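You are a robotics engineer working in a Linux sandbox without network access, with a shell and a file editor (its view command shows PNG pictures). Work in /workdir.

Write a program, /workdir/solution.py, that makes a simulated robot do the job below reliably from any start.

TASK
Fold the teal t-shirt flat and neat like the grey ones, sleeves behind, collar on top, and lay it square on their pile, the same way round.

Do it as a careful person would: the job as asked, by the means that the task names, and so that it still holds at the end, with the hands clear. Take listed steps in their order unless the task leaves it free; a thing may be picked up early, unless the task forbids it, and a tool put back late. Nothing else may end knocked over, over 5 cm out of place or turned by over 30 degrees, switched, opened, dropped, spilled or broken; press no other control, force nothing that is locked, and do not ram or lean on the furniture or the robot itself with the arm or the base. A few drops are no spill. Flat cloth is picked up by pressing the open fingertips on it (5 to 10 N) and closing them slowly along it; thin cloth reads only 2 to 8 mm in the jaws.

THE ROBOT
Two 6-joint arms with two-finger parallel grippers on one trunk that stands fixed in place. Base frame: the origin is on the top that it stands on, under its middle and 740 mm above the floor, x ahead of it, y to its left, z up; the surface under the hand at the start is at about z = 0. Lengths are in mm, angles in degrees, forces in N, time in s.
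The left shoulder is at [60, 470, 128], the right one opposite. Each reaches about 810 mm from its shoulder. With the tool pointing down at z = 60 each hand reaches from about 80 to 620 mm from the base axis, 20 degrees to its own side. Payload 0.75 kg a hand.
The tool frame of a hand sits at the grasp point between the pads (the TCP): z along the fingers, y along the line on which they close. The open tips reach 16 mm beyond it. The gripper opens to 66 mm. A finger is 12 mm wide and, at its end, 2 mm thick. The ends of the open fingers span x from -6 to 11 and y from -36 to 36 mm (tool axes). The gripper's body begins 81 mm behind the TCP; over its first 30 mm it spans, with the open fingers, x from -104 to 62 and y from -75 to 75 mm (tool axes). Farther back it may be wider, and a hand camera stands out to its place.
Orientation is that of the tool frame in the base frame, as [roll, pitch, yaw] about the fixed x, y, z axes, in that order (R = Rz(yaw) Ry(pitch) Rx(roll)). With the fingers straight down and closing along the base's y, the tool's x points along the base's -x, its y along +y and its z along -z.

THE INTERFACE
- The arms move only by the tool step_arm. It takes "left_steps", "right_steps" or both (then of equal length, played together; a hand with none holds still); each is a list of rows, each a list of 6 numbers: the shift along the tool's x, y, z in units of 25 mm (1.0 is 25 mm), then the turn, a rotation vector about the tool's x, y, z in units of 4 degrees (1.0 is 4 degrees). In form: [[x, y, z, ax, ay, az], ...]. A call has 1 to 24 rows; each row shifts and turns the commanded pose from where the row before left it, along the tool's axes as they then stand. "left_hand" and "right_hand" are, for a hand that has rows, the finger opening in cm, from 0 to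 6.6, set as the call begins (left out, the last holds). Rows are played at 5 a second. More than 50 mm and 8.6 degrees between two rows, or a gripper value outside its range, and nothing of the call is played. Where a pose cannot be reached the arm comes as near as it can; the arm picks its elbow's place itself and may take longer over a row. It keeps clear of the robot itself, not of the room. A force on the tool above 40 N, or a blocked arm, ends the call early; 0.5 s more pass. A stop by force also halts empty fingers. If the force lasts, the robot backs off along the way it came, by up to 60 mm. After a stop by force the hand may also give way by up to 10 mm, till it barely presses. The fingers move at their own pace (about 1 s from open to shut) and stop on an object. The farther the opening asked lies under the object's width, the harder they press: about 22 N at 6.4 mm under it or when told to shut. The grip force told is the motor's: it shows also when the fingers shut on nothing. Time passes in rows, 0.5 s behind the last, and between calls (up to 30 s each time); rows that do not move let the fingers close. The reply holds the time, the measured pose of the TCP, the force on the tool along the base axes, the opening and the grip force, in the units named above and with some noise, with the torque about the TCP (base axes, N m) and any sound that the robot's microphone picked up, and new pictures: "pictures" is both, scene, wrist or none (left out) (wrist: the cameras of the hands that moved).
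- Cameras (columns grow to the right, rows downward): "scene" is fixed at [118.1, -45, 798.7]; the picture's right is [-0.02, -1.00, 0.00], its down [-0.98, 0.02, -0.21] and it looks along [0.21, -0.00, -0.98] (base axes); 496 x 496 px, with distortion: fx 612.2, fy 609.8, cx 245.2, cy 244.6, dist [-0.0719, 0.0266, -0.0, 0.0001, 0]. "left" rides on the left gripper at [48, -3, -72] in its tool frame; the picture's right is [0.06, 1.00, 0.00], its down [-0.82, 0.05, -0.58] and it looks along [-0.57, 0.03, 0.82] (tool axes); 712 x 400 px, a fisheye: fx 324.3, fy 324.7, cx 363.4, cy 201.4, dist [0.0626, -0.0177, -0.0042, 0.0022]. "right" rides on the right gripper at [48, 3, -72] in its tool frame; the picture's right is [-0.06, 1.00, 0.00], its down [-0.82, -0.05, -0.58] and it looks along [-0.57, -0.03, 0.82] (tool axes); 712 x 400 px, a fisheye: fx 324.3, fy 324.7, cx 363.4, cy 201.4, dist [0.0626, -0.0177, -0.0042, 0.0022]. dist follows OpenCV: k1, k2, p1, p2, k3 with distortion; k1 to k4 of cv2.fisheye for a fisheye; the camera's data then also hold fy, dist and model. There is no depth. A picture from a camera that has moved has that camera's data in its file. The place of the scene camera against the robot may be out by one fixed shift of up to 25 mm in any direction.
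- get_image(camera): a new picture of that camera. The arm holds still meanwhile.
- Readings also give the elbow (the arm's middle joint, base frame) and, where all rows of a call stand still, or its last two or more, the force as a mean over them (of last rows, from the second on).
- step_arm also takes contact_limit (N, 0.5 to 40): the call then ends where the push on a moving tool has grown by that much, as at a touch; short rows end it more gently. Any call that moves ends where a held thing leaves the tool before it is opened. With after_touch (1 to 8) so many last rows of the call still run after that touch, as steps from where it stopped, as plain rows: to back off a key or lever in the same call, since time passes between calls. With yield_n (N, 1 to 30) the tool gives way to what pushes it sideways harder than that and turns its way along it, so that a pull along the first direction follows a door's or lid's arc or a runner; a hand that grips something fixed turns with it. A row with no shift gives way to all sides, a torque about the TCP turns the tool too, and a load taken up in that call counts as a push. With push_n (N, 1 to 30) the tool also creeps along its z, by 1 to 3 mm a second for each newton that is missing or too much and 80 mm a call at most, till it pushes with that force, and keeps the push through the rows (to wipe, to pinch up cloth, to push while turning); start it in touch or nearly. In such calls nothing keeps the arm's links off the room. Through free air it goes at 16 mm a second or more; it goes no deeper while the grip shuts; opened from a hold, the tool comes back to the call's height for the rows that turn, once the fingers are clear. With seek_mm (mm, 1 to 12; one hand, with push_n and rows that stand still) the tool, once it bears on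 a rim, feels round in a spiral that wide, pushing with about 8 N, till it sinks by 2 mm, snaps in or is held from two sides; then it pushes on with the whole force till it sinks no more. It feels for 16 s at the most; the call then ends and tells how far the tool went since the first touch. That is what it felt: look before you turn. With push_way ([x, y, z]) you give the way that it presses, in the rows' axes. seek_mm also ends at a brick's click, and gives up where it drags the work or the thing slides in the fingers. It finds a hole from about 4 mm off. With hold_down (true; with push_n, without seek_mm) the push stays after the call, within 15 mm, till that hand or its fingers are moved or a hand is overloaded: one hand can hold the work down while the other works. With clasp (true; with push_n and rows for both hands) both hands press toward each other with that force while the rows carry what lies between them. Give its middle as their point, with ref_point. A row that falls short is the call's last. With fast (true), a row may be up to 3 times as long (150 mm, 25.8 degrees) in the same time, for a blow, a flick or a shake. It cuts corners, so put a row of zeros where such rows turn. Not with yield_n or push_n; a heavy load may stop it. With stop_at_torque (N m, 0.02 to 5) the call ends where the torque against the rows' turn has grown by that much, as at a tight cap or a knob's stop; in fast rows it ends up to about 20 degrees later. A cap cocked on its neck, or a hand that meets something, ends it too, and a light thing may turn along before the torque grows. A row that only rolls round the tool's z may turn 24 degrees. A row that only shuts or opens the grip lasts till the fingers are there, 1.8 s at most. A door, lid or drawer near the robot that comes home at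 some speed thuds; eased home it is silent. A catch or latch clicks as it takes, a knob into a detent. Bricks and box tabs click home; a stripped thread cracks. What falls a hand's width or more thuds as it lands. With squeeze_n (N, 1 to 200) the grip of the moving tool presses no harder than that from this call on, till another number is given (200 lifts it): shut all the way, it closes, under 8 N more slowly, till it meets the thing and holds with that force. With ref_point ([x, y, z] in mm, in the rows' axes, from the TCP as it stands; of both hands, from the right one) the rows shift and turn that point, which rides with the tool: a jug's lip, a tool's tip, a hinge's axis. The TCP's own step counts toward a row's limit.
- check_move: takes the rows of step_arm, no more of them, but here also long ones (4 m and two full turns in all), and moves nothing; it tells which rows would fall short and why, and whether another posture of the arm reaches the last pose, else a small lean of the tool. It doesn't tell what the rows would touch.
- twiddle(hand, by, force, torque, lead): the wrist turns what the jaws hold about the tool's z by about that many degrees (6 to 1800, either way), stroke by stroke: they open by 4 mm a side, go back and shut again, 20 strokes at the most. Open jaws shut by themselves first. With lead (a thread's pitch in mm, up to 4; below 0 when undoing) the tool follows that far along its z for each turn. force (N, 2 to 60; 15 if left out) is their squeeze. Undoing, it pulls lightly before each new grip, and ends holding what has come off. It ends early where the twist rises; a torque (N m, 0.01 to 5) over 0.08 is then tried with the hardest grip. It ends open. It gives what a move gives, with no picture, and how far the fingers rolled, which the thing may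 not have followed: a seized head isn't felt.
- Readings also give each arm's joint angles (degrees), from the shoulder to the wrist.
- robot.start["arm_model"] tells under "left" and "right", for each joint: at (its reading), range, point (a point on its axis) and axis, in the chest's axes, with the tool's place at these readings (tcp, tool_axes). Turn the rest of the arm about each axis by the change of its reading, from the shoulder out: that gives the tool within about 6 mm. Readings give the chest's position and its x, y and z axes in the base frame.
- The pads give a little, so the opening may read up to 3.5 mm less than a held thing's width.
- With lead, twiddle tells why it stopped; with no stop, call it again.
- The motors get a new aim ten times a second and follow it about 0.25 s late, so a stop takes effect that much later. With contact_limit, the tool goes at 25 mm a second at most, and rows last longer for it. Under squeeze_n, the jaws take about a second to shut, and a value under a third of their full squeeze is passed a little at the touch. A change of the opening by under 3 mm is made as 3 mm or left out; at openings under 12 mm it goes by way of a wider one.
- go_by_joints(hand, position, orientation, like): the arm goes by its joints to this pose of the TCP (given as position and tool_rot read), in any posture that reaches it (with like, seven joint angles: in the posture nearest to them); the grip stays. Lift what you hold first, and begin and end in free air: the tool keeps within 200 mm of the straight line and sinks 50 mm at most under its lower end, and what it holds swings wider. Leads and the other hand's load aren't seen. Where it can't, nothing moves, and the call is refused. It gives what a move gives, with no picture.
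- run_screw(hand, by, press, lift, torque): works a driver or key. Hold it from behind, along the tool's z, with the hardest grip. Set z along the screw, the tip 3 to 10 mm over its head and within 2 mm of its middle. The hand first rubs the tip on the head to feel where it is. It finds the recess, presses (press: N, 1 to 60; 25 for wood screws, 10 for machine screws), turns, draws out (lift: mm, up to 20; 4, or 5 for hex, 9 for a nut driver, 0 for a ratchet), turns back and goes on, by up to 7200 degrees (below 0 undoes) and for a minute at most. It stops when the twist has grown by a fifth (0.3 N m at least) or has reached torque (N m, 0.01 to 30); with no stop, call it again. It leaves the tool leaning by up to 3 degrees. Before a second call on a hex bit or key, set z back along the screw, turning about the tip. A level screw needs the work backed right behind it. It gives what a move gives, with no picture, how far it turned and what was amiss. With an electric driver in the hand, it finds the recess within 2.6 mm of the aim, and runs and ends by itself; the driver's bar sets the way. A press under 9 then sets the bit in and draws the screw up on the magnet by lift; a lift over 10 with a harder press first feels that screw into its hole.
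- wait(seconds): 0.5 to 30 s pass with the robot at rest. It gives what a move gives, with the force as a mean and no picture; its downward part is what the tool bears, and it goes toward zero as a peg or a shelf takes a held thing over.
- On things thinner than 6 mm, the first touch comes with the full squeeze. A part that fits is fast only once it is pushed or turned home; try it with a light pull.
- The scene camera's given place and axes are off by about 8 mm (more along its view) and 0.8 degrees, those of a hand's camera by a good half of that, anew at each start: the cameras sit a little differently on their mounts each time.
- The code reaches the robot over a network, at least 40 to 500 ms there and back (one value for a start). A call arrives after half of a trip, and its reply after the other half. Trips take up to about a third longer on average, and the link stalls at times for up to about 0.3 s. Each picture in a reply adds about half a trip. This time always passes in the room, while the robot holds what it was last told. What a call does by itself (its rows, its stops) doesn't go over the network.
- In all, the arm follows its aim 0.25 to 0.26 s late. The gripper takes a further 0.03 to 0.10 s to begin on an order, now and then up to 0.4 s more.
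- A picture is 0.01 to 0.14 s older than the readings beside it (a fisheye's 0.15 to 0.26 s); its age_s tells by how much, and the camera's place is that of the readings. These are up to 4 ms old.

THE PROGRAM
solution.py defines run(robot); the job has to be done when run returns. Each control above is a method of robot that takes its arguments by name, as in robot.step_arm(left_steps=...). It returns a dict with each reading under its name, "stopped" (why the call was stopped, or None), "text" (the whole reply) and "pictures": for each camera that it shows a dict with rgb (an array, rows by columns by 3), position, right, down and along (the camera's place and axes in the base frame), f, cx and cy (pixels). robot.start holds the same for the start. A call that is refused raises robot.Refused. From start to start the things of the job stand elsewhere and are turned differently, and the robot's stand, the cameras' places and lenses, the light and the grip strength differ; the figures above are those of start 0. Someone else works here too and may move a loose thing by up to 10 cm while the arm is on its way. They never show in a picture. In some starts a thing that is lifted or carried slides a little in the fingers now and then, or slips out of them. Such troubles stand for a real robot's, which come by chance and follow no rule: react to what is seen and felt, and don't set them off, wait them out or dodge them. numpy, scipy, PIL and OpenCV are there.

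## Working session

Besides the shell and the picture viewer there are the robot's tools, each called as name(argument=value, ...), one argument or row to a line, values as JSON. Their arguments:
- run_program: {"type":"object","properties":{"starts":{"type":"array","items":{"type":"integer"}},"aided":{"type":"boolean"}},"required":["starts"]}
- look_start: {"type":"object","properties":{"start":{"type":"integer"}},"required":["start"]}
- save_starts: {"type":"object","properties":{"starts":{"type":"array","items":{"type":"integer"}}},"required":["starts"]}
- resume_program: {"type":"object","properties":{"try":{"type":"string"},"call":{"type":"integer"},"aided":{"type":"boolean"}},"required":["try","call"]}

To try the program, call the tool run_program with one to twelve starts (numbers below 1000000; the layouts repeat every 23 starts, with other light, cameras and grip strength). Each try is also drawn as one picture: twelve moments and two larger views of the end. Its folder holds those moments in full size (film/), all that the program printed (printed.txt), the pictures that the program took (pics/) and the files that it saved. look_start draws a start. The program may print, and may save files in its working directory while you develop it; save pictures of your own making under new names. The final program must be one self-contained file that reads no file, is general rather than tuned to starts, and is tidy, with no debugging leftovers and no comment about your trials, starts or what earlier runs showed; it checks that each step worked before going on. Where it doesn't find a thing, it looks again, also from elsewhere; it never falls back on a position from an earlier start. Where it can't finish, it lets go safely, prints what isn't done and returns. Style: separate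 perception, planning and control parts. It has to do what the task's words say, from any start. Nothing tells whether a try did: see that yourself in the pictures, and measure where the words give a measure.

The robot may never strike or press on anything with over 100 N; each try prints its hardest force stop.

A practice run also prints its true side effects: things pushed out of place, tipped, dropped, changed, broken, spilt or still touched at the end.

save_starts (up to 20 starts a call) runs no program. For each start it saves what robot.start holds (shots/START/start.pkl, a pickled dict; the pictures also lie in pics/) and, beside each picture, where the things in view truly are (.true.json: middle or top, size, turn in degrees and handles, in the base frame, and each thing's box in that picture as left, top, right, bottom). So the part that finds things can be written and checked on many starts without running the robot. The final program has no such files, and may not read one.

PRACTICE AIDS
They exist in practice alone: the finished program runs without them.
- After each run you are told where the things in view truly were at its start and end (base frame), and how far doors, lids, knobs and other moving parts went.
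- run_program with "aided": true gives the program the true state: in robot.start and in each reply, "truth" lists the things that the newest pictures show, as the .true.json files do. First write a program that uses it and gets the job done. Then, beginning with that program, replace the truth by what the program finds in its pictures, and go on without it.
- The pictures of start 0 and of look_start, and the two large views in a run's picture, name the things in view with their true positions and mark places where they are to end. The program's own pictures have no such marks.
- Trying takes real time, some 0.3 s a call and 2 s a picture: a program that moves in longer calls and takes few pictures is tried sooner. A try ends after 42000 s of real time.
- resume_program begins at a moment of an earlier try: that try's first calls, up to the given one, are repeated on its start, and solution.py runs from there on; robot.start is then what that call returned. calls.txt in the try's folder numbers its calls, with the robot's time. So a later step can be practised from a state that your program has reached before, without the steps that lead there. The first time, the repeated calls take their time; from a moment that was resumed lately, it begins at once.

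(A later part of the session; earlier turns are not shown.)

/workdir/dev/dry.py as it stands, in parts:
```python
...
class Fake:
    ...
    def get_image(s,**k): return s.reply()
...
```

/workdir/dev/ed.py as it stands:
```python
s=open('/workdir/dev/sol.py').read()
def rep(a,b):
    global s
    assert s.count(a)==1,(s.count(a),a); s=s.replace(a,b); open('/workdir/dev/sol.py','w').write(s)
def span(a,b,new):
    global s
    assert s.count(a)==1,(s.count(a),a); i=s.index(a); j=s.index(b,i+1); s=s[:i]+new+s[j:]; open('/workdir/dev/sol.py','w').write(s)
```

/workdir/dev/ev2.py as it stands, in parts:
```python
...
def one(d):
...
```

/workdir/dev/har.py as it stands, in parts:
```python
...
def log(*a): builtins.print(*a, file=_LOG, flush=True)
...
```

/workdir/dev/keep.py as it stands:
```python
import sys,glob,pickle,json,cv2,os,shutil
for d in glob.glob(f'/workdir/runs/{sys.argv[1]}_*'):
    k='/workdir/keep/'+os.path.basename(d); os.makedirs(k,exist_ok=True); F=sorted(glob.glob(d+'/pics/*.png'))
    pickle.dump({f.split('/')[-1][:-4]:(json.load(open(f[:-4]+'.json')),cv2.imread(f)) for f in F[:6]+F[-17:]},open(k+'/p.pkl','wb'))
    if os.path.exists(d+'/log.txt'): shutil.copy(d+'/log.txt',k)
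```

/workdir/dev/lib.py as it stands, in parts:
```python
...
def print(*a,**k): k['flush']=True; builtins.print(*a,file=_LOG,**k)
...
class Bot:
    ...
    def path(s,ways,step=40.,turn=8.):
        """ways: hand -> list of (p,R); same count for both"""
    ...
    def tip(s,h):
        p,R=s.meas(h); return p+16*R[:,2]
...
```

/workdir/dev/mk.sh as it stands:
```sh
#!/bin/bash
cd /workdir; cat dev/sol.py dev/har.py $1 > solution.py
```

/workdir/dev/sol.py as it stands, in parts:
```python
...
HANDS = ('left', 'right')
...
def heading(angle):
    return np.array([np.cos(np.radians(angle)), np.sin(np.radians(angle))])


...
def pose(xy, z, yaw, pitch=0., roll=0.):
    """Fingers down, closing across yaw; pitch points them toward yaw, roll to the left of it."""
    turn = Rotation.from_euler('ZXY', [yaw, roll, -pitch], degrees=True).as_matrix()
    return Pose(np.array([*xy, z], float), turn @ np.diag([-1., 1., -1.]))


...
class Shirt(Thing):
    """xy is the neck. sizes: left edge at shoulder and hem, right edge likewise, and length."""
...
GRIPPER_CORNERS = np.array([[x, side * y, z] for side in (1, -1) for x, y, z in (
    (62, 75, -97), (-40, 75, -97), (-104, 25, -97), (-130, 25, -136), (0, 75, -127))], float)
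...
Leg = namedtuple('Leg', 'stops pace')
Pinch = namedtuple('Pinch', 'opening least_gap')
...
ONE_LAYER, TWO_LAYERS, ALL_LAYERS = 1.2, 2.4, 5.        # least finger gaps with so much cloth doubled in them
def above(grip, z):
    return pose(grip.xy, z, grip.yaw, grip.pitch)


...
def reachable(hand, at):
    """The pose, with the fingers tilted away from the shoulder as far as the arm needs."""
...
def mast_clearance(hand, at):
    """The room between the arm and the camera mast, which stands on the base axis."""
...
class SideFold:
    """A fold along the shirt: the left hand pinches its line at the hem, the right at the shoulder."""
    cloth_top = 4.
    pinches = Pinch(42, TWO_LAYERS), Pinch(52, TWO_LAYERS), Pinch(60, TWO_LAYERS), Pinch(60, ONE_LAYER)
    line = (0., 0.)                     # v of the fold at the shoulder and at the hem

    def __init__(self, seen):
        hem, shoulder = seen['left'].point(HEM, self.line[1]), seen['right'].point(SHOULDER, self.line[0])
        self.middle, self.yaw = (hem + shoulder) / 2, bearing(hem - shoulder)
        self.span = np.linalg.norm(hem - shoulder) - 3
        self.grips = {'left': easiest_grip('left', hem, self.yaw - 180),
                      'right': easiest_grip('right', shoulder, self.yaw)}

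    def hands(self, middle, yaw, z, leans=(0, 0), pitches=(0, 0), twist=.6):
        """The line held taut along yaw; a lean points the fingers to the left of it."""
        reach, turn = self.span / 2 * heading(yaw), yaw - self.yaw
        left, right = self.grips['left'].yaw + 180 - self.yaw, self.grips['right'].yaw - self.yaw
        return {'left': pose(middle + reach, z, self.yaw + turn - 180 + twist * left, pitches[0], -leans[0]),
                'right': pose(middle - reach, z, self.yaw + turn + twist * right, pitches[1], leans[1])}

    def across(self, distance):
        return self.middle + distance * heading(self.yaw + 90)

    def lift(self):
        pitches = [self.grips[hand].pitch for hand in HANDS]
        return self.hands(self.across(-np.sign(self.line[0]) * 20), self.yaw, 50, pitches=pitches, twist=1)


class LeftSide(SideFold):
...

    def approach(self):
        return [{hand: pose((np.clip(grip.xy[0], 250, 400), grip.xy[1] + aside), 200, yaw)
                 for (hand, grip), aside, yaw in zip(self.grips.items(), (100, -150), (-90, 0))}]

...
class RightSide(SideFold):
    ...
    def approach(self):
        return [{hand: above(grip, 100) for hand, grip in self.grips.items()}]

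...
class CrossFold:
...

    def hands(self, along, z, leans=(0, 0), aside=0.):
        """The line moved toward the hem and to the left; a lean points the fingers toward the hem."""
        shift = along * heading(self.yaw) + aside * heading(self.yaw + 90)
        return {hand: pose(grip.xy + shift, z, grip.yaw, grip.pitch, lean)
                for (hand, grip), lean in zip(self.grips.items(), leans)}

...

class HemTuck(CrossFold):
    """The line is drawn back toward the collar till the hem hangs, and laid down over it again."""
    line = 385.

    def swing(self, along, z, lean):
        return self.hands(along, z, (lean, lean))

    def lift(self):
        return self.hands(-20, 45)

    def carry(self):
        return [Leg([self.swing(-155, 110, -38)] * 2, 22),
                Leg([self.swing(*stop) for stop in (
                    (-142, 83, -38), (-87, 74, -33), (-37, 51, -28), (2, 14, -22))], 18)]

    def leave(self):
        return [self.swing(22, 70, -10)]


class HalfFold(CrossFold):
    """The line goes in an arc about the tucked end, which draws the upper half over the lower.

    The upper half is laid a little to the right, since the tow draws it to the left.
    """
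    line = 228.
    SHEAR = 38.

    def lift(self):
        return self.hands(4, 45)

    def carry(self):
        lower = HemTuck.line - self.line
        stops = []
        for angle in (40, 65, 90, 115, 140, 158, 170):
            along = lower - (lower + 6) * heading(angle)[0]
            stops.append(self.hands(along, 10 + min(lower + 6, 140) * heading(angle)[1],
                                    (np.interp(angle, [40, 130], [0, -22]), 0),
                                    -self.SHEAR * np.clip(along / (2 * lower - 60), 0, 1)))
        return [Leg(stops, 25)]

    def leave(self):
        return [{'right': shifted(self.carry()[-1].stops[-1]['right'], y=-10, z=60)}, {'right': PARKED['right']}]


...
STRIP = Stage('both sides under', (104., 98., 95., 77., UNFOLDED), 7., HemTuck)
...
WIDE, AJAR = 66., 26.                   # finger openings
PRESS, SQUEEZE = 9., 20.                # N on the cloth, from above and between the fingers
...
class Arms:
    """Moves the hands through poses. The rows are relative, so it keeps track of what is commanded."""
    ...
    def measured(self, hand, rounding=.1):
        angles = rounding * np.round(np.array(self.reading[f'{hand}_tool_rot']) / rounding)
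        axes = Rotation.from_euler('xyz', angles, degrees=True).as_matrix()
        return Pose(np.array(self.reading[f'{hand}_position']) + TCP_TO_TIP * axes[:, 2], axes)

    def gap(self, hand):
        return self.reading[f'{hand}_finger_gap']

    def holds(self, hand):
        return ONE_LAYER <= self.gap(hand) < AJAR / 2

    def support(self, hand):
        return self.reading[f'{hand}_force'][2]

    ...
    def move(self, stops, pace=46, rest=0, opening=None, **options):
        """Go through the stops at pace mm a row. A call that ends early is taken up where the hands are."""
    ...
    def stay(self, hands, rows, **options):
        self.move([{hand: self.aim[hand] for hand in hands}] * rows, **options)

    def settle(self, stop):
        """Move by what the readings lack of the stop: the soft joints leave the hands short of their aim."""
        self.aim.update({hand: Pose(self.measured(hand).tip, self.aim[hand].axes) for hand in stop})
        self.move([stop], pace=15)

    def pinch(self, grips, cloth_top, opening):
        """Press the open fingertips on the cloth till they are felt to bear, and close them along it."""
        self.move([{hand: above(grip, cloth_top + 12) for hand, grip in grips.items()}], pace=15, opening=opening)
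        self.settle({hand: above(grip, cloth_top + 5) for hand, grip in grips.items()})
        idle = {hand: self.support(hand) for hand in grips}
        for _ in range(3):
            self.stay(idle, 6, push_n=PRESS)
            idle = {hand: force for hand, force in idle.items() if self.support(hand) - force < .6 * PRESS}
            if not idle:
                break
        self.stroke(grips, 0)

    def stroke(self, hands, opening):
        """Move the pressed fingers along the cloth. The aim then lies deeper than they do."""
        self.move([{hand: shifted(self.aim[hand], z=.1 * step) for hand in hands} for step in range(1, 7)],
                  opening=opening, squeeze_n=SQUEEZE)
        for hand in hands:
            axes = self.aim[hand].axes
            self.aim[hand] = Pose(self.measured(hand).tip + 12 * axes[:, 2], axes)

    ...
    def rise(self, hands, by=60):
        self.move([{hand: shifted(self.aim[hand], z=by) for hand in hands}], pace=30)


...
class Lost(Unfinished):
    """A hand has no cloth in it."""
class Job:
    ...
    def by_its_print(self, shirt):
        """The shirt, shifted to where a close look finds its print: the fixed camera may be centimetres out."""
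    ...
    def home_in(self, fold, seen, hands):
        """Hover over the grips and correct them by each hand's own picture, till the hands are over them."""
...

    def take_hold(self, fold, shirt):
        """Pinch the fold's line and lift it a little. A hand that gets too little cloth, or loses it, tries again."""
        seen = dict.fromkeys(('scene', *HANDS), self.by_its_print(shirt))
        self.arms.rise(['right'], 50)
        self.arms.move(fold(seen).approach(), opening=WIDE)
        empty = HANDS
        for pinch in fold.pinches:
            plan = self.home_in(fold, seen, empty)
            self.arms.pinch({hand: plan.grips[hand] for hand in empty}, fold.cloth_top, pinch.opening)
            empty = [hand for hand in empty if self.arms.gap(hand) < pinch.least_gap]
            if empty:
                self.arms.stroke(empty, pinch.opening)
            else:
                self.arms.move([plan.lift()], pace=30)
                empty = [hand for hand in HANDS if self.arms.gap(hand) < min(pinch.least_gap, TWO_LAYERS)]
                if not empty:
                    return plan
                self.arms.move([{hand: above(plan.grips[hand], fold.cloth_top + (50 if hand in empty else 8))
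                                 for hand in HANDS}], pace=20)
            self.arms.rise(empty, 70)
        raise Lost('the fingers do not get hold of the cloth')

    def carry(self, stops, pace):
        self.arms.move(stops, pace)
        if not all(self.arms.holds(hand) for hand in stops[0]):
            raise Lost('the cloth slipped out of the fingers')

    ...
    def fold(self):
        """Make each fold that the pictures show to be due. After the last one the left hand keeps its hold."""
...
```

run_program(
  starts=[244,245,246,247,248,249,250,251,252,253,254,255],
  aided=false,
)

```text
start 244: the program ran to its end; ended at 210 s after 132 calls; force stops 0; side effects: none; picture: runs/064_start244/film.png
truly, at the start (base frame, mm): teal t-shirt middle [342.0, -54.0, 2.0], its own corners (two of the hem, then the upper outer ends) [[622.0, -204.0, 2.0], [578.0, 158.0, 3.0], [183.0, 203.0, 2.0], [249.0, -342.0, 3.0]], the middle of its top edge [120.0, -81.0, 2.0], 100% lying open; folded grey t-shirt middle [430.0, 358.0, 31.0], turned 91.0 degrees; folded grey t-shirt middle [422.0, 353.0, 10.0], turned 89.0 degrees
truly, at the end (base frame, mm): teal t-shirt middle [437.0, 353.0, 53.0], its own corners (two of the hem, then the upper outer ends) [[349.0, 263.0, 53.0], [323.0, 388.0, 50.0], [392.0, 319.0, 48.0], [390.0, 382.0, 54.0]], the middle of its top edge [313.0, 364.0, 45.0], 30% lying open; folded grey t-shirt middle [430.0, 358.0, 31.0], turned 91.0 degrees; folded grey t-shirt middle [422.0, 353.0, 10.0], turned 89.0 degrees
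The shirt is folded and lies on the pile.

start 245: the program ran to its end; ended at 168 s after 103 calls; force stops 0; side effects: none; picture: runs/064_start245/film.png
truly, at the start (base frame, mm): teal t-shirt middle [295.0, -73.0, 2.0], its own corners (two of the hem, then the upper outer ends) [[590.0, -190.0, 2.0], [506.0, 164.0, 3.0], [108.0, 164.0, 3.0], [235.0, -369.0, 3.0]], the middle of its top edge [77.0, -125.0, 2.0], 100% lying open; folded grey t-shirt middle [430.0, 408.0, 31.0], turned 91.0 degrees; folded grey t-shirt middle [422.0, 403.0, 10.0], turned 89.0 degrees
truly, at the end (base frame, mm): teal t-shirt middle [434.0, 419.0, 55.0], its own corners (two of the hem, then the upper outer ends) [[387.0, 384.0, 52.0], [317.0, 446.0, 49.0], [401.0, 360.0, 51.0], [384.0, 468.0, 54.0]], the middle of its top edge [314.0, 415.0, 48.0], 25% lying open; folded grey t-shirt middle [436.0, 412.0, 31.0], turned 91.0 degrees; folded grey t-shirt middle [422.0, 404.0, 10.0], turned 89.0 degrees
The shirt is folded and lies on the pile.

start 246: the program ran to its end; ended at 192 s after 99 calls; force stops 0; side effects: none; picture: runs/064_start246/film.png
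truly, at the start (base frame, mm): teal t-shirt middle [336.0, -10.0, 2.0], its own corners (two of the hem, then the upper outer ends) [[602.0, -184.0, 2.0], [589.0, 181.0, 3.0], [200.0, 260.0, 3.0], [218.0, -289.0, 3.0]], the middle of its top edge [112.0, -18.0, 2.0], 100% lying open; folded grey t-shirt middle [430.0, 458.0, 31.0], turned 91.0 degrees; folded grey t-shirt middle [422.0, 453.0, 10.0], turned 89.0 degrees
truly, at the end (base frame, mm): teal t-shirt middle [425.0, 452.0, 55.0], its own corners (two of the hem, then the upper outer ends) [[363.0, 456.0, 51.0], [359.0, 496.0, 51.0], [365.0, 413.0, 60.0], [373.0, 505.0, 56.0]], the middle of its top edge [308.0, 450.0, 50.0], 26% lying open; folded grey t-shirt middle [430.0, 458.0, 31.0], turned 91.0 degrees; folded grey t-shirt middle [422.0, 453.0, 10.0], turned 89.0 degrees
The shirt is folded and lies on the pile.

start 247: the program ran to its end; ended at 197 s after 100 calls; force stops 0; side effects: none; picture: runs/064_start247/film.png
truly, at the start (base frame, mm): teal t-shirt middle [304.0, -27.0, 2.0], its own corners (two of the hem, then the upper outer ends) [[555.0, -220.0, 2.0], [571.0, 144.0, 3.0], [189.0, 253.0, 3.0], [165.0, -295.0, 3.0]], the middle of its top edge [80.0, -17.0, 2.0], 100% lying open; folded grey t-shirt middle [430.0, 458.0, 31.0], turned 91.0 degrees; folded grey t-shirt middle [422.0, 453.0, 10.0], turned 89.0 degrees
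truly, at the end (base frame, mm): teal t-shirt middle [440.0, 456.0, 55.0], its own corners (two of the hem, then the upper outer ends) [[399.0, 432.0, 57.0], [317.0, 441.0, 55.0], [410.0, 408.0, 58.0], [394.0, 523.0, 58.0]], the middle of its top edge [326.0, 461.0, 55.0], 25% lying open; folded grey t-shirt middle [431.0, 458.0, 31.0], turned 91.0 degrees; folded grey t-shirt middle [422.0, 453.0, 10.0], turned 89.0 degrees
The shirt is folded and lies on the pile.

start 248: the program ran to its end; ended at 215 s after 111 calls; force stops 0; side effects: none; picture: runs/064_start248/film.png
truly, at the start (base frame, mm): teal t-shirt middle [316.0, -45.0, 2.0], its own corners (two of the hem, then the upper outer ends) [[591.0, -203.0, 2.0], [558.0, 160.0, 3.0], [165.0, 217.0, 3.0], [215.0, -330.0, 3.0]], the middle of its top edge [93.0, -65.0, 2.0], 100% lying open; folded grey t-shirt middle [430.0, 408.0, 31.0], turned 91.0 degrees; folded grey t-shirt middle [422.0, 403.0, 10.0], turned 89.0 degrees
truly, at the end (base frame, mm): teal t-shirt middle [443.0, 399.0, 54.0], its own corners (two of the hem, then the upper outer ends) [[332.0, 366.0, 51.0], [328.0, 414.0, 52.0], [398.0, 354.0, 51.0], [391.0, 442.0, 56.0]], the middle of its top edge [322.0, 394.0, 52.0], 27% lying open; folded grey t-shirt middle [431.0, 408.0, 31.0], turned 91.0 degrees; folded grey t-shirt middle [422.0, 403.0, 10.0], turned 89.0 degrees
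The shirt is folded and lies on the pile.

start 249: the program ran to its end; ended at 194 s after 113 calls; force stops 0; side effects: none; picture: runs/064_start249/film.png
truly, at the start (base frame, mm): teal t-shirt middle [287.0, 52.0, 2.0], its own corners (two of the hem, then the upper outer ends) [[572.0, -88.0, 2.0], [515.0, 273.0, 3.0], [119.0, 302.0, 3.0], [205.0, -239.0, 3.0]], the middle of its top edge [66.0, 16.0, 2.0], 100% lying open; folded grey t-shirt middle [430.0, 508.0, 31.0], turned 91.0 degrees; folded grey t-shirt middle [422.0, 503.0, 10.0], turned 89.0 degrees
truly, at the end (base frame, mm): teal t-shirt middle [453.0, 509.0, 56.0], its own corners (two of the hem, then the upper outer ends) [[384.0, 499.0, 60.0], [393.0, 549.0, 50.0], [414.0, 451.0, 59.0], [392.0, 556.0, 58.0]], the middle of its top edge [331.0, 508.0, 43.0], 26% lying open; folded grey t-shirt middle [444.0, 518.0, 31.0], turned 91.0 degrees; folded grey t-shirt middle [424.0, 505.0, 10.0], turned 89.0 degrees
The shirt is folded and lies on the pile.

start 250: the program ran to its end; ended at 179 s after 113 calls; force stops 0; side effects: none; picture: runs/064_start250/film.png
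truly, at the start (base frame, mm): teal t-shirt middle [310.0, -43.0, 2.0], its own corners (two of the hem, then the upper outer ends) [[591.0, -191.0, 2.0], [544.0, 171.0, 3.0], [149.0, 213.0, 3.0], [220.0, -332.0, 3.0]], the middle of its top edge [88.0, -72.0, 2.0], 100% lying open; folded grey t-shirt middle [380.0, 408.0, 31.0], turned 91.0 degrees; folded grey t-shirt middle [372.0, 403.0, 10.0], turned 89.0 degrees
truly, at the end (base frame, mm): teal t-shirt middle [388.0, 401.0, 54.0], its own corners (two of the hem, then the upper outer ends) [[321.0, 400.0, 50.0], [284.0, 424.0, 56.0], [328.0, 362.0, 60.0], [341.0, 456.0, 55.0]], the middle of its top edge [277.0, 390.0, 61.0], 26% lying open; folded grey t-shirt middle [381.0, 408.0, 31.0], turned 91.0 degrees; folded grey t-shirt middle [372.0, 403.0, 10.0], turned 89.0 degrees
The shirt is folded and lies on the pile.

start 251: the program ran to its end; ended at 239 s after 119 calls; force stops 0; side effects: none; picture: runs/064_start251/film.png
truly, at the start (base frame, mm): teal t-shirt middle [294.0, -77.0, 2.0], its own corners (two of the hem, then the upper outer ends) [[601.0, -155.0, 2.0], [471.0, 186.0, 3.0], [77.0, 134.0, 3.0], [273.0, -379.0, 3.0]], the middle of its top edge [84.0, -157.0, 2.0], 100% lying open; folded grey t-shirt middle [430.0, 408.0, 31.0], turned 91.0 degrees; folded grey t-shirt middle [422.0, 403.0, 10.0], turned 89.0 degrees
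truly, at the end (base frame, mm): teal t-shirt middle [432.0, 411.0, 55.0], its own corners (two of the hem, then the upper outer ends) [[374.0, 409.0, 54.0], [319.0, 430.0, 54.0], [380.0, 367.0, 58.0], [381.0, 466.0, 55.0]], the middle of its top edge [317.0, 414.0, 56.0], 25% lying open; folded grey t-shirt middle [431.0, 408.0, 31.0], turned 91.0 degrees; folded grey t-shirt middle [422.0, 403.0, 10.0], turned 89.0 degrees
The shirt is folded and lies on the pile.

start 252: the program ran to its end; ended at 202 s after 103 calls; force stops 0; side effects: none; picture: runs/064_start252/film.png
truly, at the start (base frame, mm): teal t-shirt middle [294.0, 77.0, 2.0], its own corners (two of the hem, then the upper outer ends) [[582.0, -57.0, 2.0], [518.0, 302.0, 3.0], [121.0, 325.0, 3.0], [217.0, -215.0, 3.0]], the middle of its top edge [74.0, 38.0, 2.0], 100% lying open; folded grey t-shirt middle [430.0, 508.0, 31.0], turned 91.0 degrees; folded grey t-shirt middle [422.0, 503.0, 10.0], turned 89.0 degrees
truly, at the end (base frame, mm): teal t-shirt middle [442.0, 513.0, 56.0], its own corners (two of the hem, then the upper outer ends) [[340.0, 502.0, 51.0], [386.0, 535.0, 52.0], [394.0, 459.0, 51.0], [400.0, 565.0, 67.0]], the middle of its top edge [324.0, 512.0, 42.0], 25% lying open; folded grey t-shirt middle [442.0, 515.0, 31.0], turned 89.0 degrees; folded grey t-shirt middle [424.0, 505.0, 10.0], turned 88.0 degrees
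The shirt is folded and lies on the pile.

start 253: the program ran to its end; ended at 170 s after 103 calls; force stops 0; side effects: none; picture: runs/064_start253/film.png
truly, at the start (base frame, mm): teal t-shirt middle [317.0, -9.0, 2.0], its own corners (two of the hem, then the upper outer ends) [[592.0, -167.0, 2.0], [559.0, 196.0, 3.0], [166.0, 253.0, 3.0], [216.0, -294.0, 3.0]], the middle of its top edge [94.0, -29.0, 2.0], 100% lying open; folded grey t-shirt middle [430.0, 408.0, 31.0], turned 91.0 degrees; folded grey t-shirt middle [422.0, 403.0, 10.0], turned 89.0 degrees
truly, at the end (base frame, mm): teal t-shirt middle [432.0, 409.0, 55.0], its own corners (two of the hem, then the upper outer ends) [[386.0, 414.0, 55.0], [316.0, 434.0, 52.0], [379.0, 366.0, 66.0], [386.0, 463.0, 54.0]], the middle of its top edge [319.0, 410.0, 49.0], 25% lying open; folded grey t-shirt middle [431.0, 408.0, 31.0], turned 91.0 degrees; folded grey t-shirt middle [422.0, 403.0, 10.0], turned 89.0 degrees
The shirt is folded and lies on the pile.

start 254: the program ran to its end; ended at 205 s after 107 calls; force stops 0; side effects: none; picture: runs/064_start254/film.png
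truly, at the start (base frame, mm): teal t-shirt middle [304.0, -76.0, 2.0], its own corners (two of the hem, then the upper outer ends) [[555.0, -270.0, 2.0], [572.0, 95.0, 3.0], [190.0, 204.0, 3.0], [165.0, -344.0, 3.0]], the middle of its top edge [80.0, -65.0, 2.0], 100% lying open; folded grey t-shirt middle [430.0, 408.0, 31.0], turned 91.0 degrees; folded grey t-shirt middle [422.0, 403.0, 10.0], turned 89.0 degrees
truly, at the end (base frame, mm): teal t-shirt middle [440.0, 404.0, 53.0], its own corners (two of the hem, then the upper outer ends) [[325.0, 361.0, 51.0], [357.0, 417.0, 55.0], [397.0, 350.0, 51.0], [409.0, 452.0, 54.0]], the middle of its top edge [329.0, 409.0, 58.0], 26% lying open; folded grey t-shirt middle [431.0, 408.0, 31.0], turned 91.0 degrees; folded grey t-shirt middle [422.0, 403.0, 10.0], turned 89.0 degrees
The shirt is folded and lies on the pile.

start 255: the program ran to its end; ended at 172 s after 103 calls; force stops 0; side effects: none; picture: runs/064_start255/film.png
truly, at the start (base frame, mm): teal t-shirt middle [300.0, -49.0, 2.0], its own corners (two of the hem, then the upper outer ends) [[602.0, -146.0, 2.0], [495.0, 202.0, 3.0], [98.0, 176.0, 2.0], [260.0, -348.0, 3.0]], the middle of its top edge [86.0, -115.0, 2.0], 100% lying open; folded grey t-shirt middle [430.0, 408.0, 31.0], turned 91.0 degrees; folded grey t-shirt middle [422.0, 403.0, 10.0], turned 89.0 degrees
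truly, at the end (base frame, mm): teal t-shirt middle [440.0, 411.0, 56.0], its own corners (two of the hem, then the upper outer ends) [[397.0, 407.0, 62.0], [382.0, 452.0, 65.0], [380.0, 370.0, 61.0], [388.0, 472.0, 67.0]], the middle of its top edge [323.0, 392.0, 42.0], 26% lying open; folded grey t-shirt middle [440.0, 412.0, 31.0], turned 91.0 degrees; folded grey t-shirt middle [423.0, 404.0, 10.0], turned 89.0 degrees
The shirt is folded and lies on the pile.
```

```bash
cd /workdir && cp solution.py dev/sol_064.py; python3 dev/keep.py 064; python3 dev/ev2.py 064 > /dev/null
```

```text
(no output)
```

View /workdir/tmp/o.png

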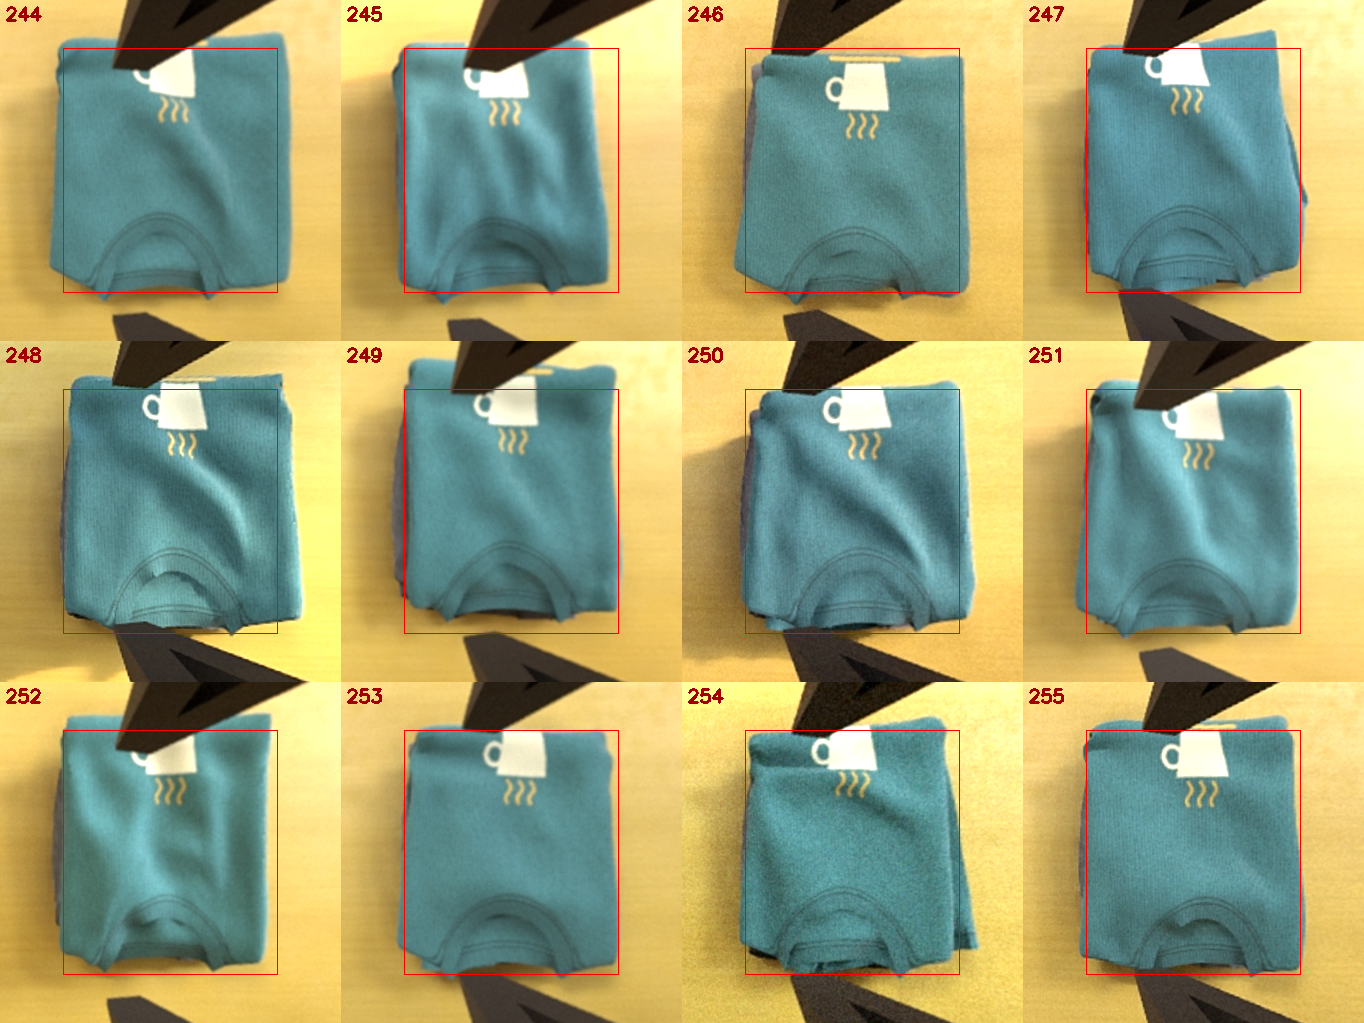

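```bash
cd /workdir && cat >> tmp/slab.txt <<E
064 245 6 4 0
064 247 1 0 0
064 248 1 0 0
064 249 14 10 0
064 250 1 0 0
064 251 1 0 0
064 252 12 7 -2
064 253 1 0 0
064 254 1 0 0
064 255 10 4 0
E
python3 dev/ev2.py 064; python3 - <<'E'
import sys,glob,cv2,numpy as np
sys.path.insert(0,'dev'); from r2 import *
I=[]
for s in (244,254):
    n,o=one(f'runs/064_start{s}'); print(s,[(k,round(v[0],3),v[1],v[3]) for k,v in o.items()][1:]); print(' '.join(f.split('/')[-1][:5] for f in sorted(glob.glob(f'runs/064_start{s}/pics/*.png'))))
    r=[cv2.resize(v[2],(360,360)) for v in o.values()][1:]; r+=[0*r[0]]*(3-len(r)); I.append(np.hstack(r))
cv2.imwrite('tmp/a.png',np.vstack(I))
E
```

```text
064    244 near   6 far  13 left  11 right  10 259x240 turn  1 | near  118 -118 far  111 -117 | out  3  2 | drag  0 BAD
064    245 near  16 far   2 left   5 right  -8 257x208 turn  1 | near  106  -99 far  112  -84 | out  5  4 | drag  7 ok
064    246 near   9 far  -6 left   8 right   7 247x231 turn  0 | near  115 -115 far   97 -110 | out  9  7 | drag  0 ok
064    247 near   2 far  15 left  -3 right   4 251x218 turn  5 | near  103 -108 far  104  -88 | out  7  8 | drag  1 ok
064    248 near  -1 far  13 left  -2 right  22 255x235 turn  0 | near  105 -130 far  100 -119 | out  4  6 | drag  1 ok
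064    249 near  -1 far  16 left -13 right  10 259x211 turn  0 | near   93 -118 far   93 -109 | out  5  3 | drag 17 ok
064    250 near  -3 far   5 left   2 right  13 242x231 turn  2 | near  109 -121 far   99 -110 | out  7  7 | drag  1 ok
064    251 near   3 far   6 left   8 right  -3 253x220 turn  0 | near  116 -104 far  100  -99 | out  6  4 | drag  1 ok
064    252 near   7 far   6 left  -4 right  -3 253x205 turn  1 | near   99 -104 far  103  -99 | out  1  1 | drag 13 ok
064    253 near   3 far   2 left   4 right  -3 249x216 turn  0 | near  111 -104 far  101  -97 | out  5  5 | drag  1 ok
064    254 near   2 far  10 left   3 right  15 252x232 turn  5 | near  111 -120 far  101  -98 | out  9 10 | drag  1 ok
064    255 near   9 far   2 left   0 right   5 255x221 turn  0 | near  106 -113 far  103 -102 | out  6  4 | drag 10 ok
mean [   4.    7.    2.    6.  253.  223.    1.  108. -113.  102. -103.    6.
    6.] 
sd   [ 5.  6.  7.  9.  5. 11.  2.  7.  9.  5. 10.  2.  2.]
244 [('one side under', np.float64(0.0), array([-14.09198441,  16.57091753]), array([ 93., 100., 600., 600., 600.])), ('both sides under', np.float64(0.003), None, array([103., 102., 106.,  98., 600.])), ('hem under', np.float64(0.005), None, array([102., 101., 106.,  81., 371.]))]
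000_l 000_r 000_s 002_l 003_r 005_s 007_r 010_r 015_l 016_r 030_s 032_r 035_r 040_l 041_r 052_l 064_s 066_r 069_r 073_l 074_r 084_r 095_r 110_s 112_l 114_l 116_l 119_l 122_l 123_r 127_r 129_r 134_l 135_r 149_r 152_l 157_l
254 [('one side under', np.float64(0.0), array([1.92248644, 4.44229995]), array([ 97.,  83., 600., 600., 600.])), ('both sides under', np.float64(0.0), None, array([100.,  83.,  93.,  70., 600.])), ('hem under', np.float64(0.003), None, array([101.,  85.,  93.,  78., 385.]))]
000_l 000_r 000_s 002_l 003_r 006_s 008_r 011_r 016_l 017_r 034_s 036_r 039_r 044_l 045_r 059_s 061_r 064_r 069_l 070_r 084_s 086_l 088_l 091_l 093_l 097_l 098_r 102_r 104_r 109_l 110_r 126_r 128_l 134_l
```

View /workdir/tmp/a.png

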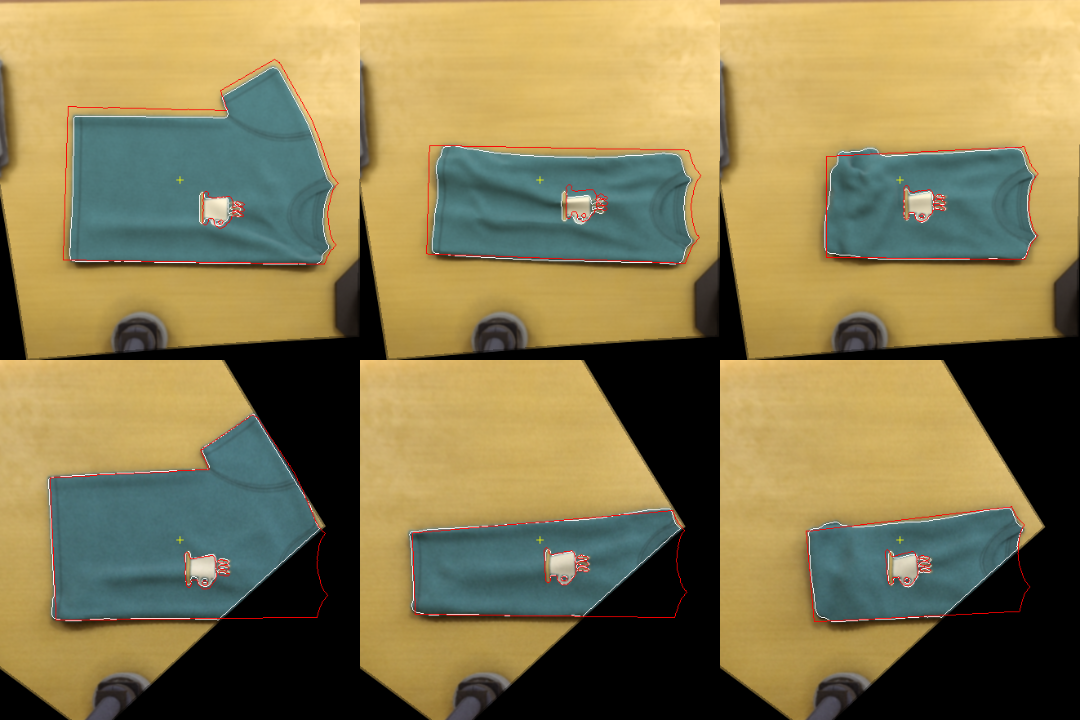

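```bash
cd /workdir && python3 dev/r1.py 064_start244; python3 - <<'E'
import cv2,numpy as np
d='runs/064_start244/pics/'
a=cv2.imread('tmp/a.png'); L=[cv2.resize(cv2.imread(d+f'{n}.png'),(453,254)) for n in ('040_left','052_left','041_right','074_right','095_right','135_right')]
cv2.imwrite('tmp/a.png',np.vstack([a[:,:1359],np.hstack(L[:3]),np.hstack(L[3:])]))
E
```

```text
064_start244 [ 238. -372.] 88 [ 93. 100. 600. 600. 600.] 0.0
   [469. -65.] 86 [ 93. 100. 600. 600. 600.] 0.0
   [470. -70.] 84 [ 93. 100. 600. 600. 600.] 0.0
```

View /workdir/tmp/a.png

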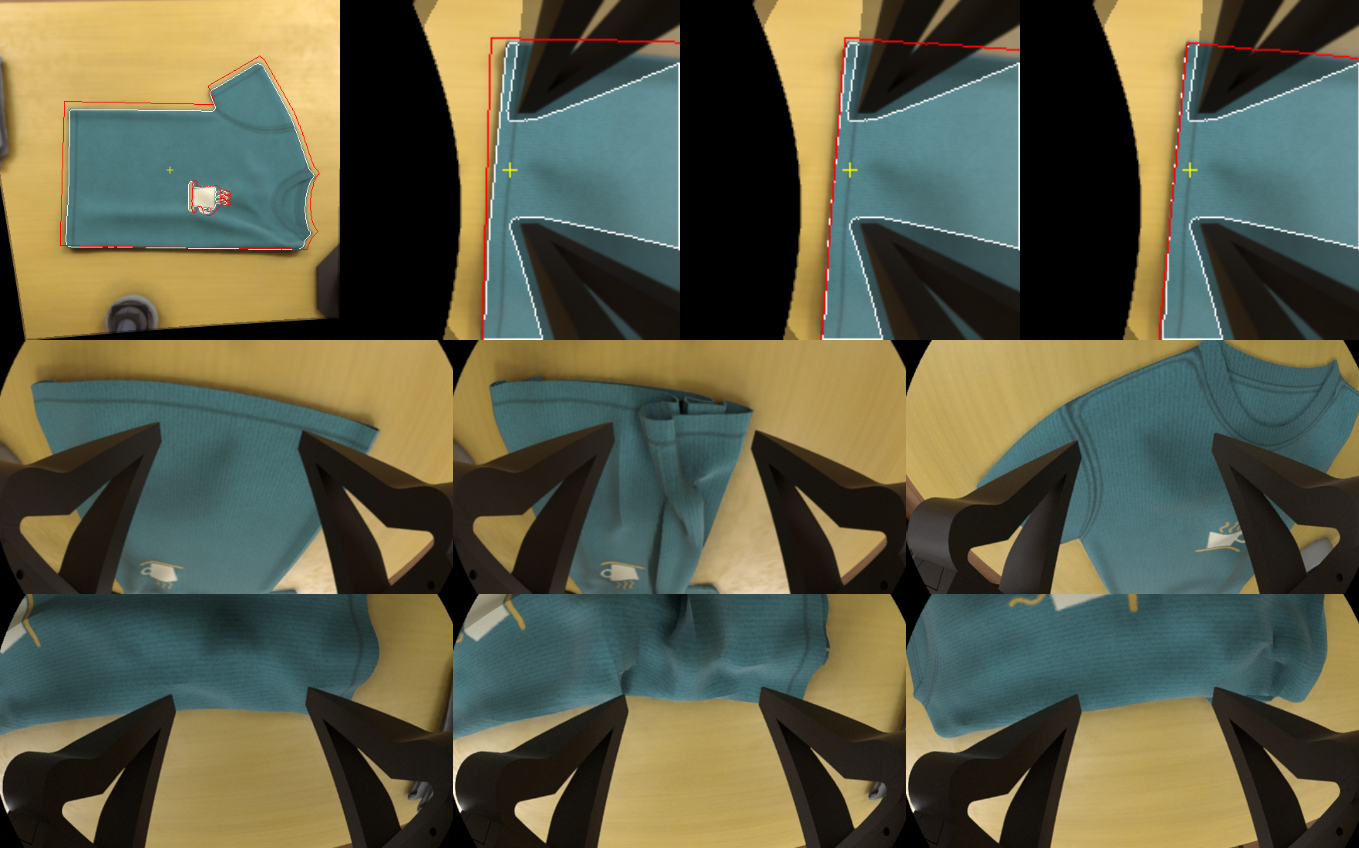

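```bash
cd /workdir && PYTHONPATH=dev python3 - <<'E'
from ed import *
span("    def hands(self, along, z, leans=(0, 0), aside=0.):","    def approach(self):",'''    def hands(self, along, z, leans=(0, 0), aside=0., gather=0.):
        """The line moved toward the hem and to the left; a lean points the fingers toward the hem.

        To gather the line, the right hand tilts its fingertips toward the left one.
        """
        shift, leftward = along * heading(self.yaw), heading(self.yaw + 90)
        return {hand: pose(grip.xy + shift + (aside + inward) * leftward, z, grip.yaw, grip.pitch - .6 * inward, lean)
                for (hand, grip), lean, inward in zip(self.grips.items(), leans, (0, gather))}

''')
span("class HemTuck(CrossFold):","class HalfFold",'''class HemTuck(CrossFold):
    """The line is drawn back toward the collar till the hem hangs, and laid down over it again.

    The right side hangs open meanwhile. So that it shuts again, the line is gathered and then spread as it sinks.
    """
    line = 385.
    GATHER = 32.

    def swing(self, along, z, lean, gathered=0.):
        return self.hands(along, z, (lean, lean), gathered * self.GATHER / 4, gathered * self.GATHER)

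    def lift(self):
        return self.hands(-20, 45)

    def carry(self):
        return [Leg([self.swing(-155, 110, -38, 1)] * 2, 22),
                Leg([self.swing(*stop) for stop in (
                    (-142, 83, -38, 1), (-87, 74, -33, .8), (-37, 51, -28, .45), (2, 14, -22))], 18)]

    def leave(self):
        return [self.swing(22, 70, -10)]


''')
span("    def pinch(self, grips, cloth_top, opening):","    def stroke(",'''    def press(self, hands):
        """Press the fingertips on the cloth till they are felt to bear."""
        idle = {hand: self.support(hand) for hand in hands}
        for _ in range(3):
            self.stay(idle, 6, push_n=PRESS)
            idle = {hand: force for hand, force in idle.items() if self.support(hand) - force < .6 * PRESS}
            if not idle:
                break

    def pinch(self, grips, cloth_top, opening):
        """Press the open fingertips on the cloth, and close them along it."""
        self.move([{hand: above(grip, cloth_top + 12) for hand, grip in grips.items()}], pace=15, opening=opening)
        self.settle({hand: above(grip, cloth_top + 5) for hand, grip in grips.items()})
        self.press(grips)
        self.stroke(grips, 0)

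''')
span("    def take_hold(self, fold, shirt):","    def carry(self, stops, pace):",'''    def take_hold(self, fold, shirt):
        """Pinch the fold's line and lift it a little.

        A hand that gets too little cloth, or loses it, strokes the place smooth and tries again.
        """
        seen = dict.fromkeys(('scene', *HANDS), self.by_its_print(shirt))
        self.arms.rise(['right'], 50)
        self.arms.move(fold(seen).approach(), opening=WIDE)
        empty = HANDS
        for pinch in fold.pinches:
            plan = self.home_in(fold, seen, empty)
            self.arms.pinch({hand: plan.grips[hand] for hand in empty}, fold.cloth_top, pinch.opening)
            empty = [hand for hand in empty if self.arms.gap(hand) < pinch.least_gap]
            if not empty:
                self.arms.move([plan.lift()], pace=30)
                empty = [hand for hand in HANDS if not self.arms.holds(hand)]
                if not empty:
                    return plan
                self.arms.move([{hand: above(plan.grips[hand], fold.cloth_top + 8) for hand in HANDS}], pace=20)
                self.arms.press(empty)
            self.arms.stroke(empty, pinch.opening)
            self.arms.rise(empty, 70)
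        raise Lost('the fingers do not get hold of the cloth')

''')
E
python3 - <<'E'
import sys; sys.path.insert(0,'dev'); from sol import *
from scipy.optimize import minimize
P=np.vstack([GRIPPER_CORNERS,[[x,y,z] for x in(68,) for y in(-20,20) for z in(-78,-110)],[[0,0,0],[35,0,-216],[-35,0,-216]]])
def dist(a,b):
    A,B=(p.tip+P@p.axes.T for p in(a,b)); N=np.random.default_rng(0).normal(size=(20000,3)); N/=np.linalg.norm(N,axis=1)[:,None]
    return ((B@N.T).min(0)-(A@N.T).max(0)).max()
sh=Shirt(np.array([267.,-346]),95.,STRIP.sizes)
for g in (0,32):
    HemTuck.GATHER=g; f=HemTuck(dict.fromkeys(('scene',*HANDS),sh)); S=[f.lift()]+[s for l in f.carry() for s in l.stops]+f.leave()
    print(g,[round(dist(*(reachable(h,s[h]) for h in HANDS))) for s in S],[round(mast_clearance('left',reachable('left',s['left']))) for s in S],[round(np.degrees(np.arccos(min(1,reachable('right',s['right']).axes[:,2]@s['right'].axes[:,2])))) for s in S])
E
sed -n 30,48p runs/064_start244/calls.txt | awk '{printf "%s:%s%s ",$1,$2,($4=="get_image"?"*":"")}'; cat > solution.py <<'E'
def run(robot):
    s = robot.start
    print({k: s[k] for k in s if k.endswith(('position', 'gap')) and 'chest' not in k})
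    robot.get_image(camera='left')
    open('/workdir/tmp/queue.txt').read()
E
```

```text
0 [24, 19, 19, 20, 14, 9, 10, 9] [18, 19, 19, 18, 28, 47, 43, 43] [0, 5, 5, 4, 12, 18, 18, 18]
32 [24, 17, 17, 19, 15, 10, 10, 9] [18, 11, 11, 10, 22, 44, 43, 43] [0, 12, 12, 10, 14, 19, 18, 18]
30:47.2 31:50.3 32:51.7 33:51.8* 34:51.9* 35:53.2 36:54.2 37:56.0 38:59.2 39:60.4 40:61.6 41:62.8 42:64.2 43:64.3* 44:65.4 45:66.2 46:68.0 47:71.4 48:72.6 
```

resume_program(
  try="064_start244",
  call=39,
  aided=false,
)

```text
start 244: the program ran to its end; ended at 61 s after 1 calls; force stops 0; side effects: teal tee is still touched; picture: runs/065_start244/film.png
truly, at the start (base frame, mm): teal t-shirt middle [342.0, -54.0, 2.0], its own corners (two of the hem, then the upper outer ends) [[622.0, -204.0, 2.0], [578.0, 158.0, 3.0], [183.0, 203.0, 2.0], [249.0, -342.0, 3.0]], the middle of its top edge [120.0, -81.0, 2.0], 100% lying open; folded grey t-shirt middle [430.0, 358.0, 31.0], turned 91.0 degrees; folded grey t-shirt middle [422.0, 353.0, 10.0], turned 89.0 degrees
truly, at the end (base frame, mm): teal t-shirt middle [260.0, -134.0, 12.0], its own corners (two of the hem, then the upper outer ends) [[382.0, 118.0, 9.0], [196.0, 123.0, 2.0], [293.0, -251.0, 1.0], [438.0, -277.0, 4.0]], the middle of its top edge [242.0, -354.0, 2.0], 62% lying open; folded grey t-shirt middle [422.0, 353.0, 10.0], turned 89.0 degrees; folded grey t-shirt middle [430.0, 358.0, 31.0], turned 91.0 degrees
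{'left_position': [302.8, 104.6, 58.8], 'left_finger_gap': 2.0, 'right_position': [310.8, -329.9, 67.0], 'right_finger_gap': 3.6}
```

```bash
cd /workdir && cp dev/sol_064.py solution.py; python3 -c "
import cv2,glob
cv2.imwrite('tmp/a.png',cv2.convertScaleAbs(cv2.imread(sorted(glob.glob('runs/065_start244/pics/*_left.png'))[-1]),alpha=1.5))"
```

```text
(no output)
```

View /workdir/tmp/a.png

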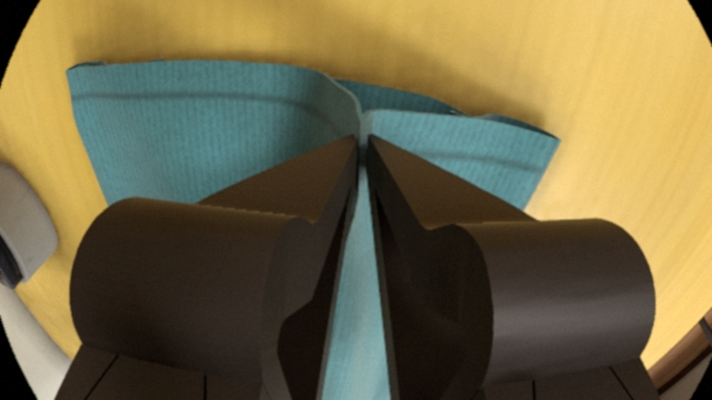

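```bash
cd /workdir && PYTHONPATH=dev python3 - <<'E'
from ed import *
rep("empty = [hand for hand in HANDS if not self.arms.holds(hand)]","empty = [hand for hand in HANDS if self.arms.gap(hand) < min(pinch.least_gap, TWO_LAYERS)]")
rep("return self.hands(along, z, (lean, lean), gathered * self.GATHER / 4, gathered * self.GATHER)","return self.hands(along, z, (lean, lean), gather=gathered * self.GATHER)")
rep("GATHER = 32.","GATHER = 38.")
rep("pinches = Pinch(42, TWO_LAYERS),","pinches = Pinch(42, TWO_LAYERS + .5),")
E
cat > dev/x_var.py <<'E'

FORCE=[]
_gap=Arms.gap
def _forced(self,hand):
    f=sys._getframe(1)
    if f.f_code.co_name=='take_hold' and self.measured(hand).tip[2]>22 and (f.f_locals['fold'].__name__,hand) in FORCE:
        FORCE.remove((f.f_locals['fold'].__name__,hand)); log('FORCED'); return 2.0
    return _gap(self,hand)
Arms.gap=_forced
E
dev/mk.sh dev/x_var.py; V="FORCE=[('RightSide','left'),('HemTuck','right')]" S=22 timeout 500 python3 dev/fake.py 2>&1 | grep -E "FORCED|shirt|Not|Error" | tail
printf "\n\n\n\n\n\n\n\n\nFORCE=[('RightSide','left')]\nFORCE=[('LeftSide','left'),('RightSide','right')]\nFORCE=[('RightSide','left'),('HalfFold','right')]\n" > tmp/queue.txt
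```

```text
FORCED
FORCED
The shirt is folded and lies on the pile.
```

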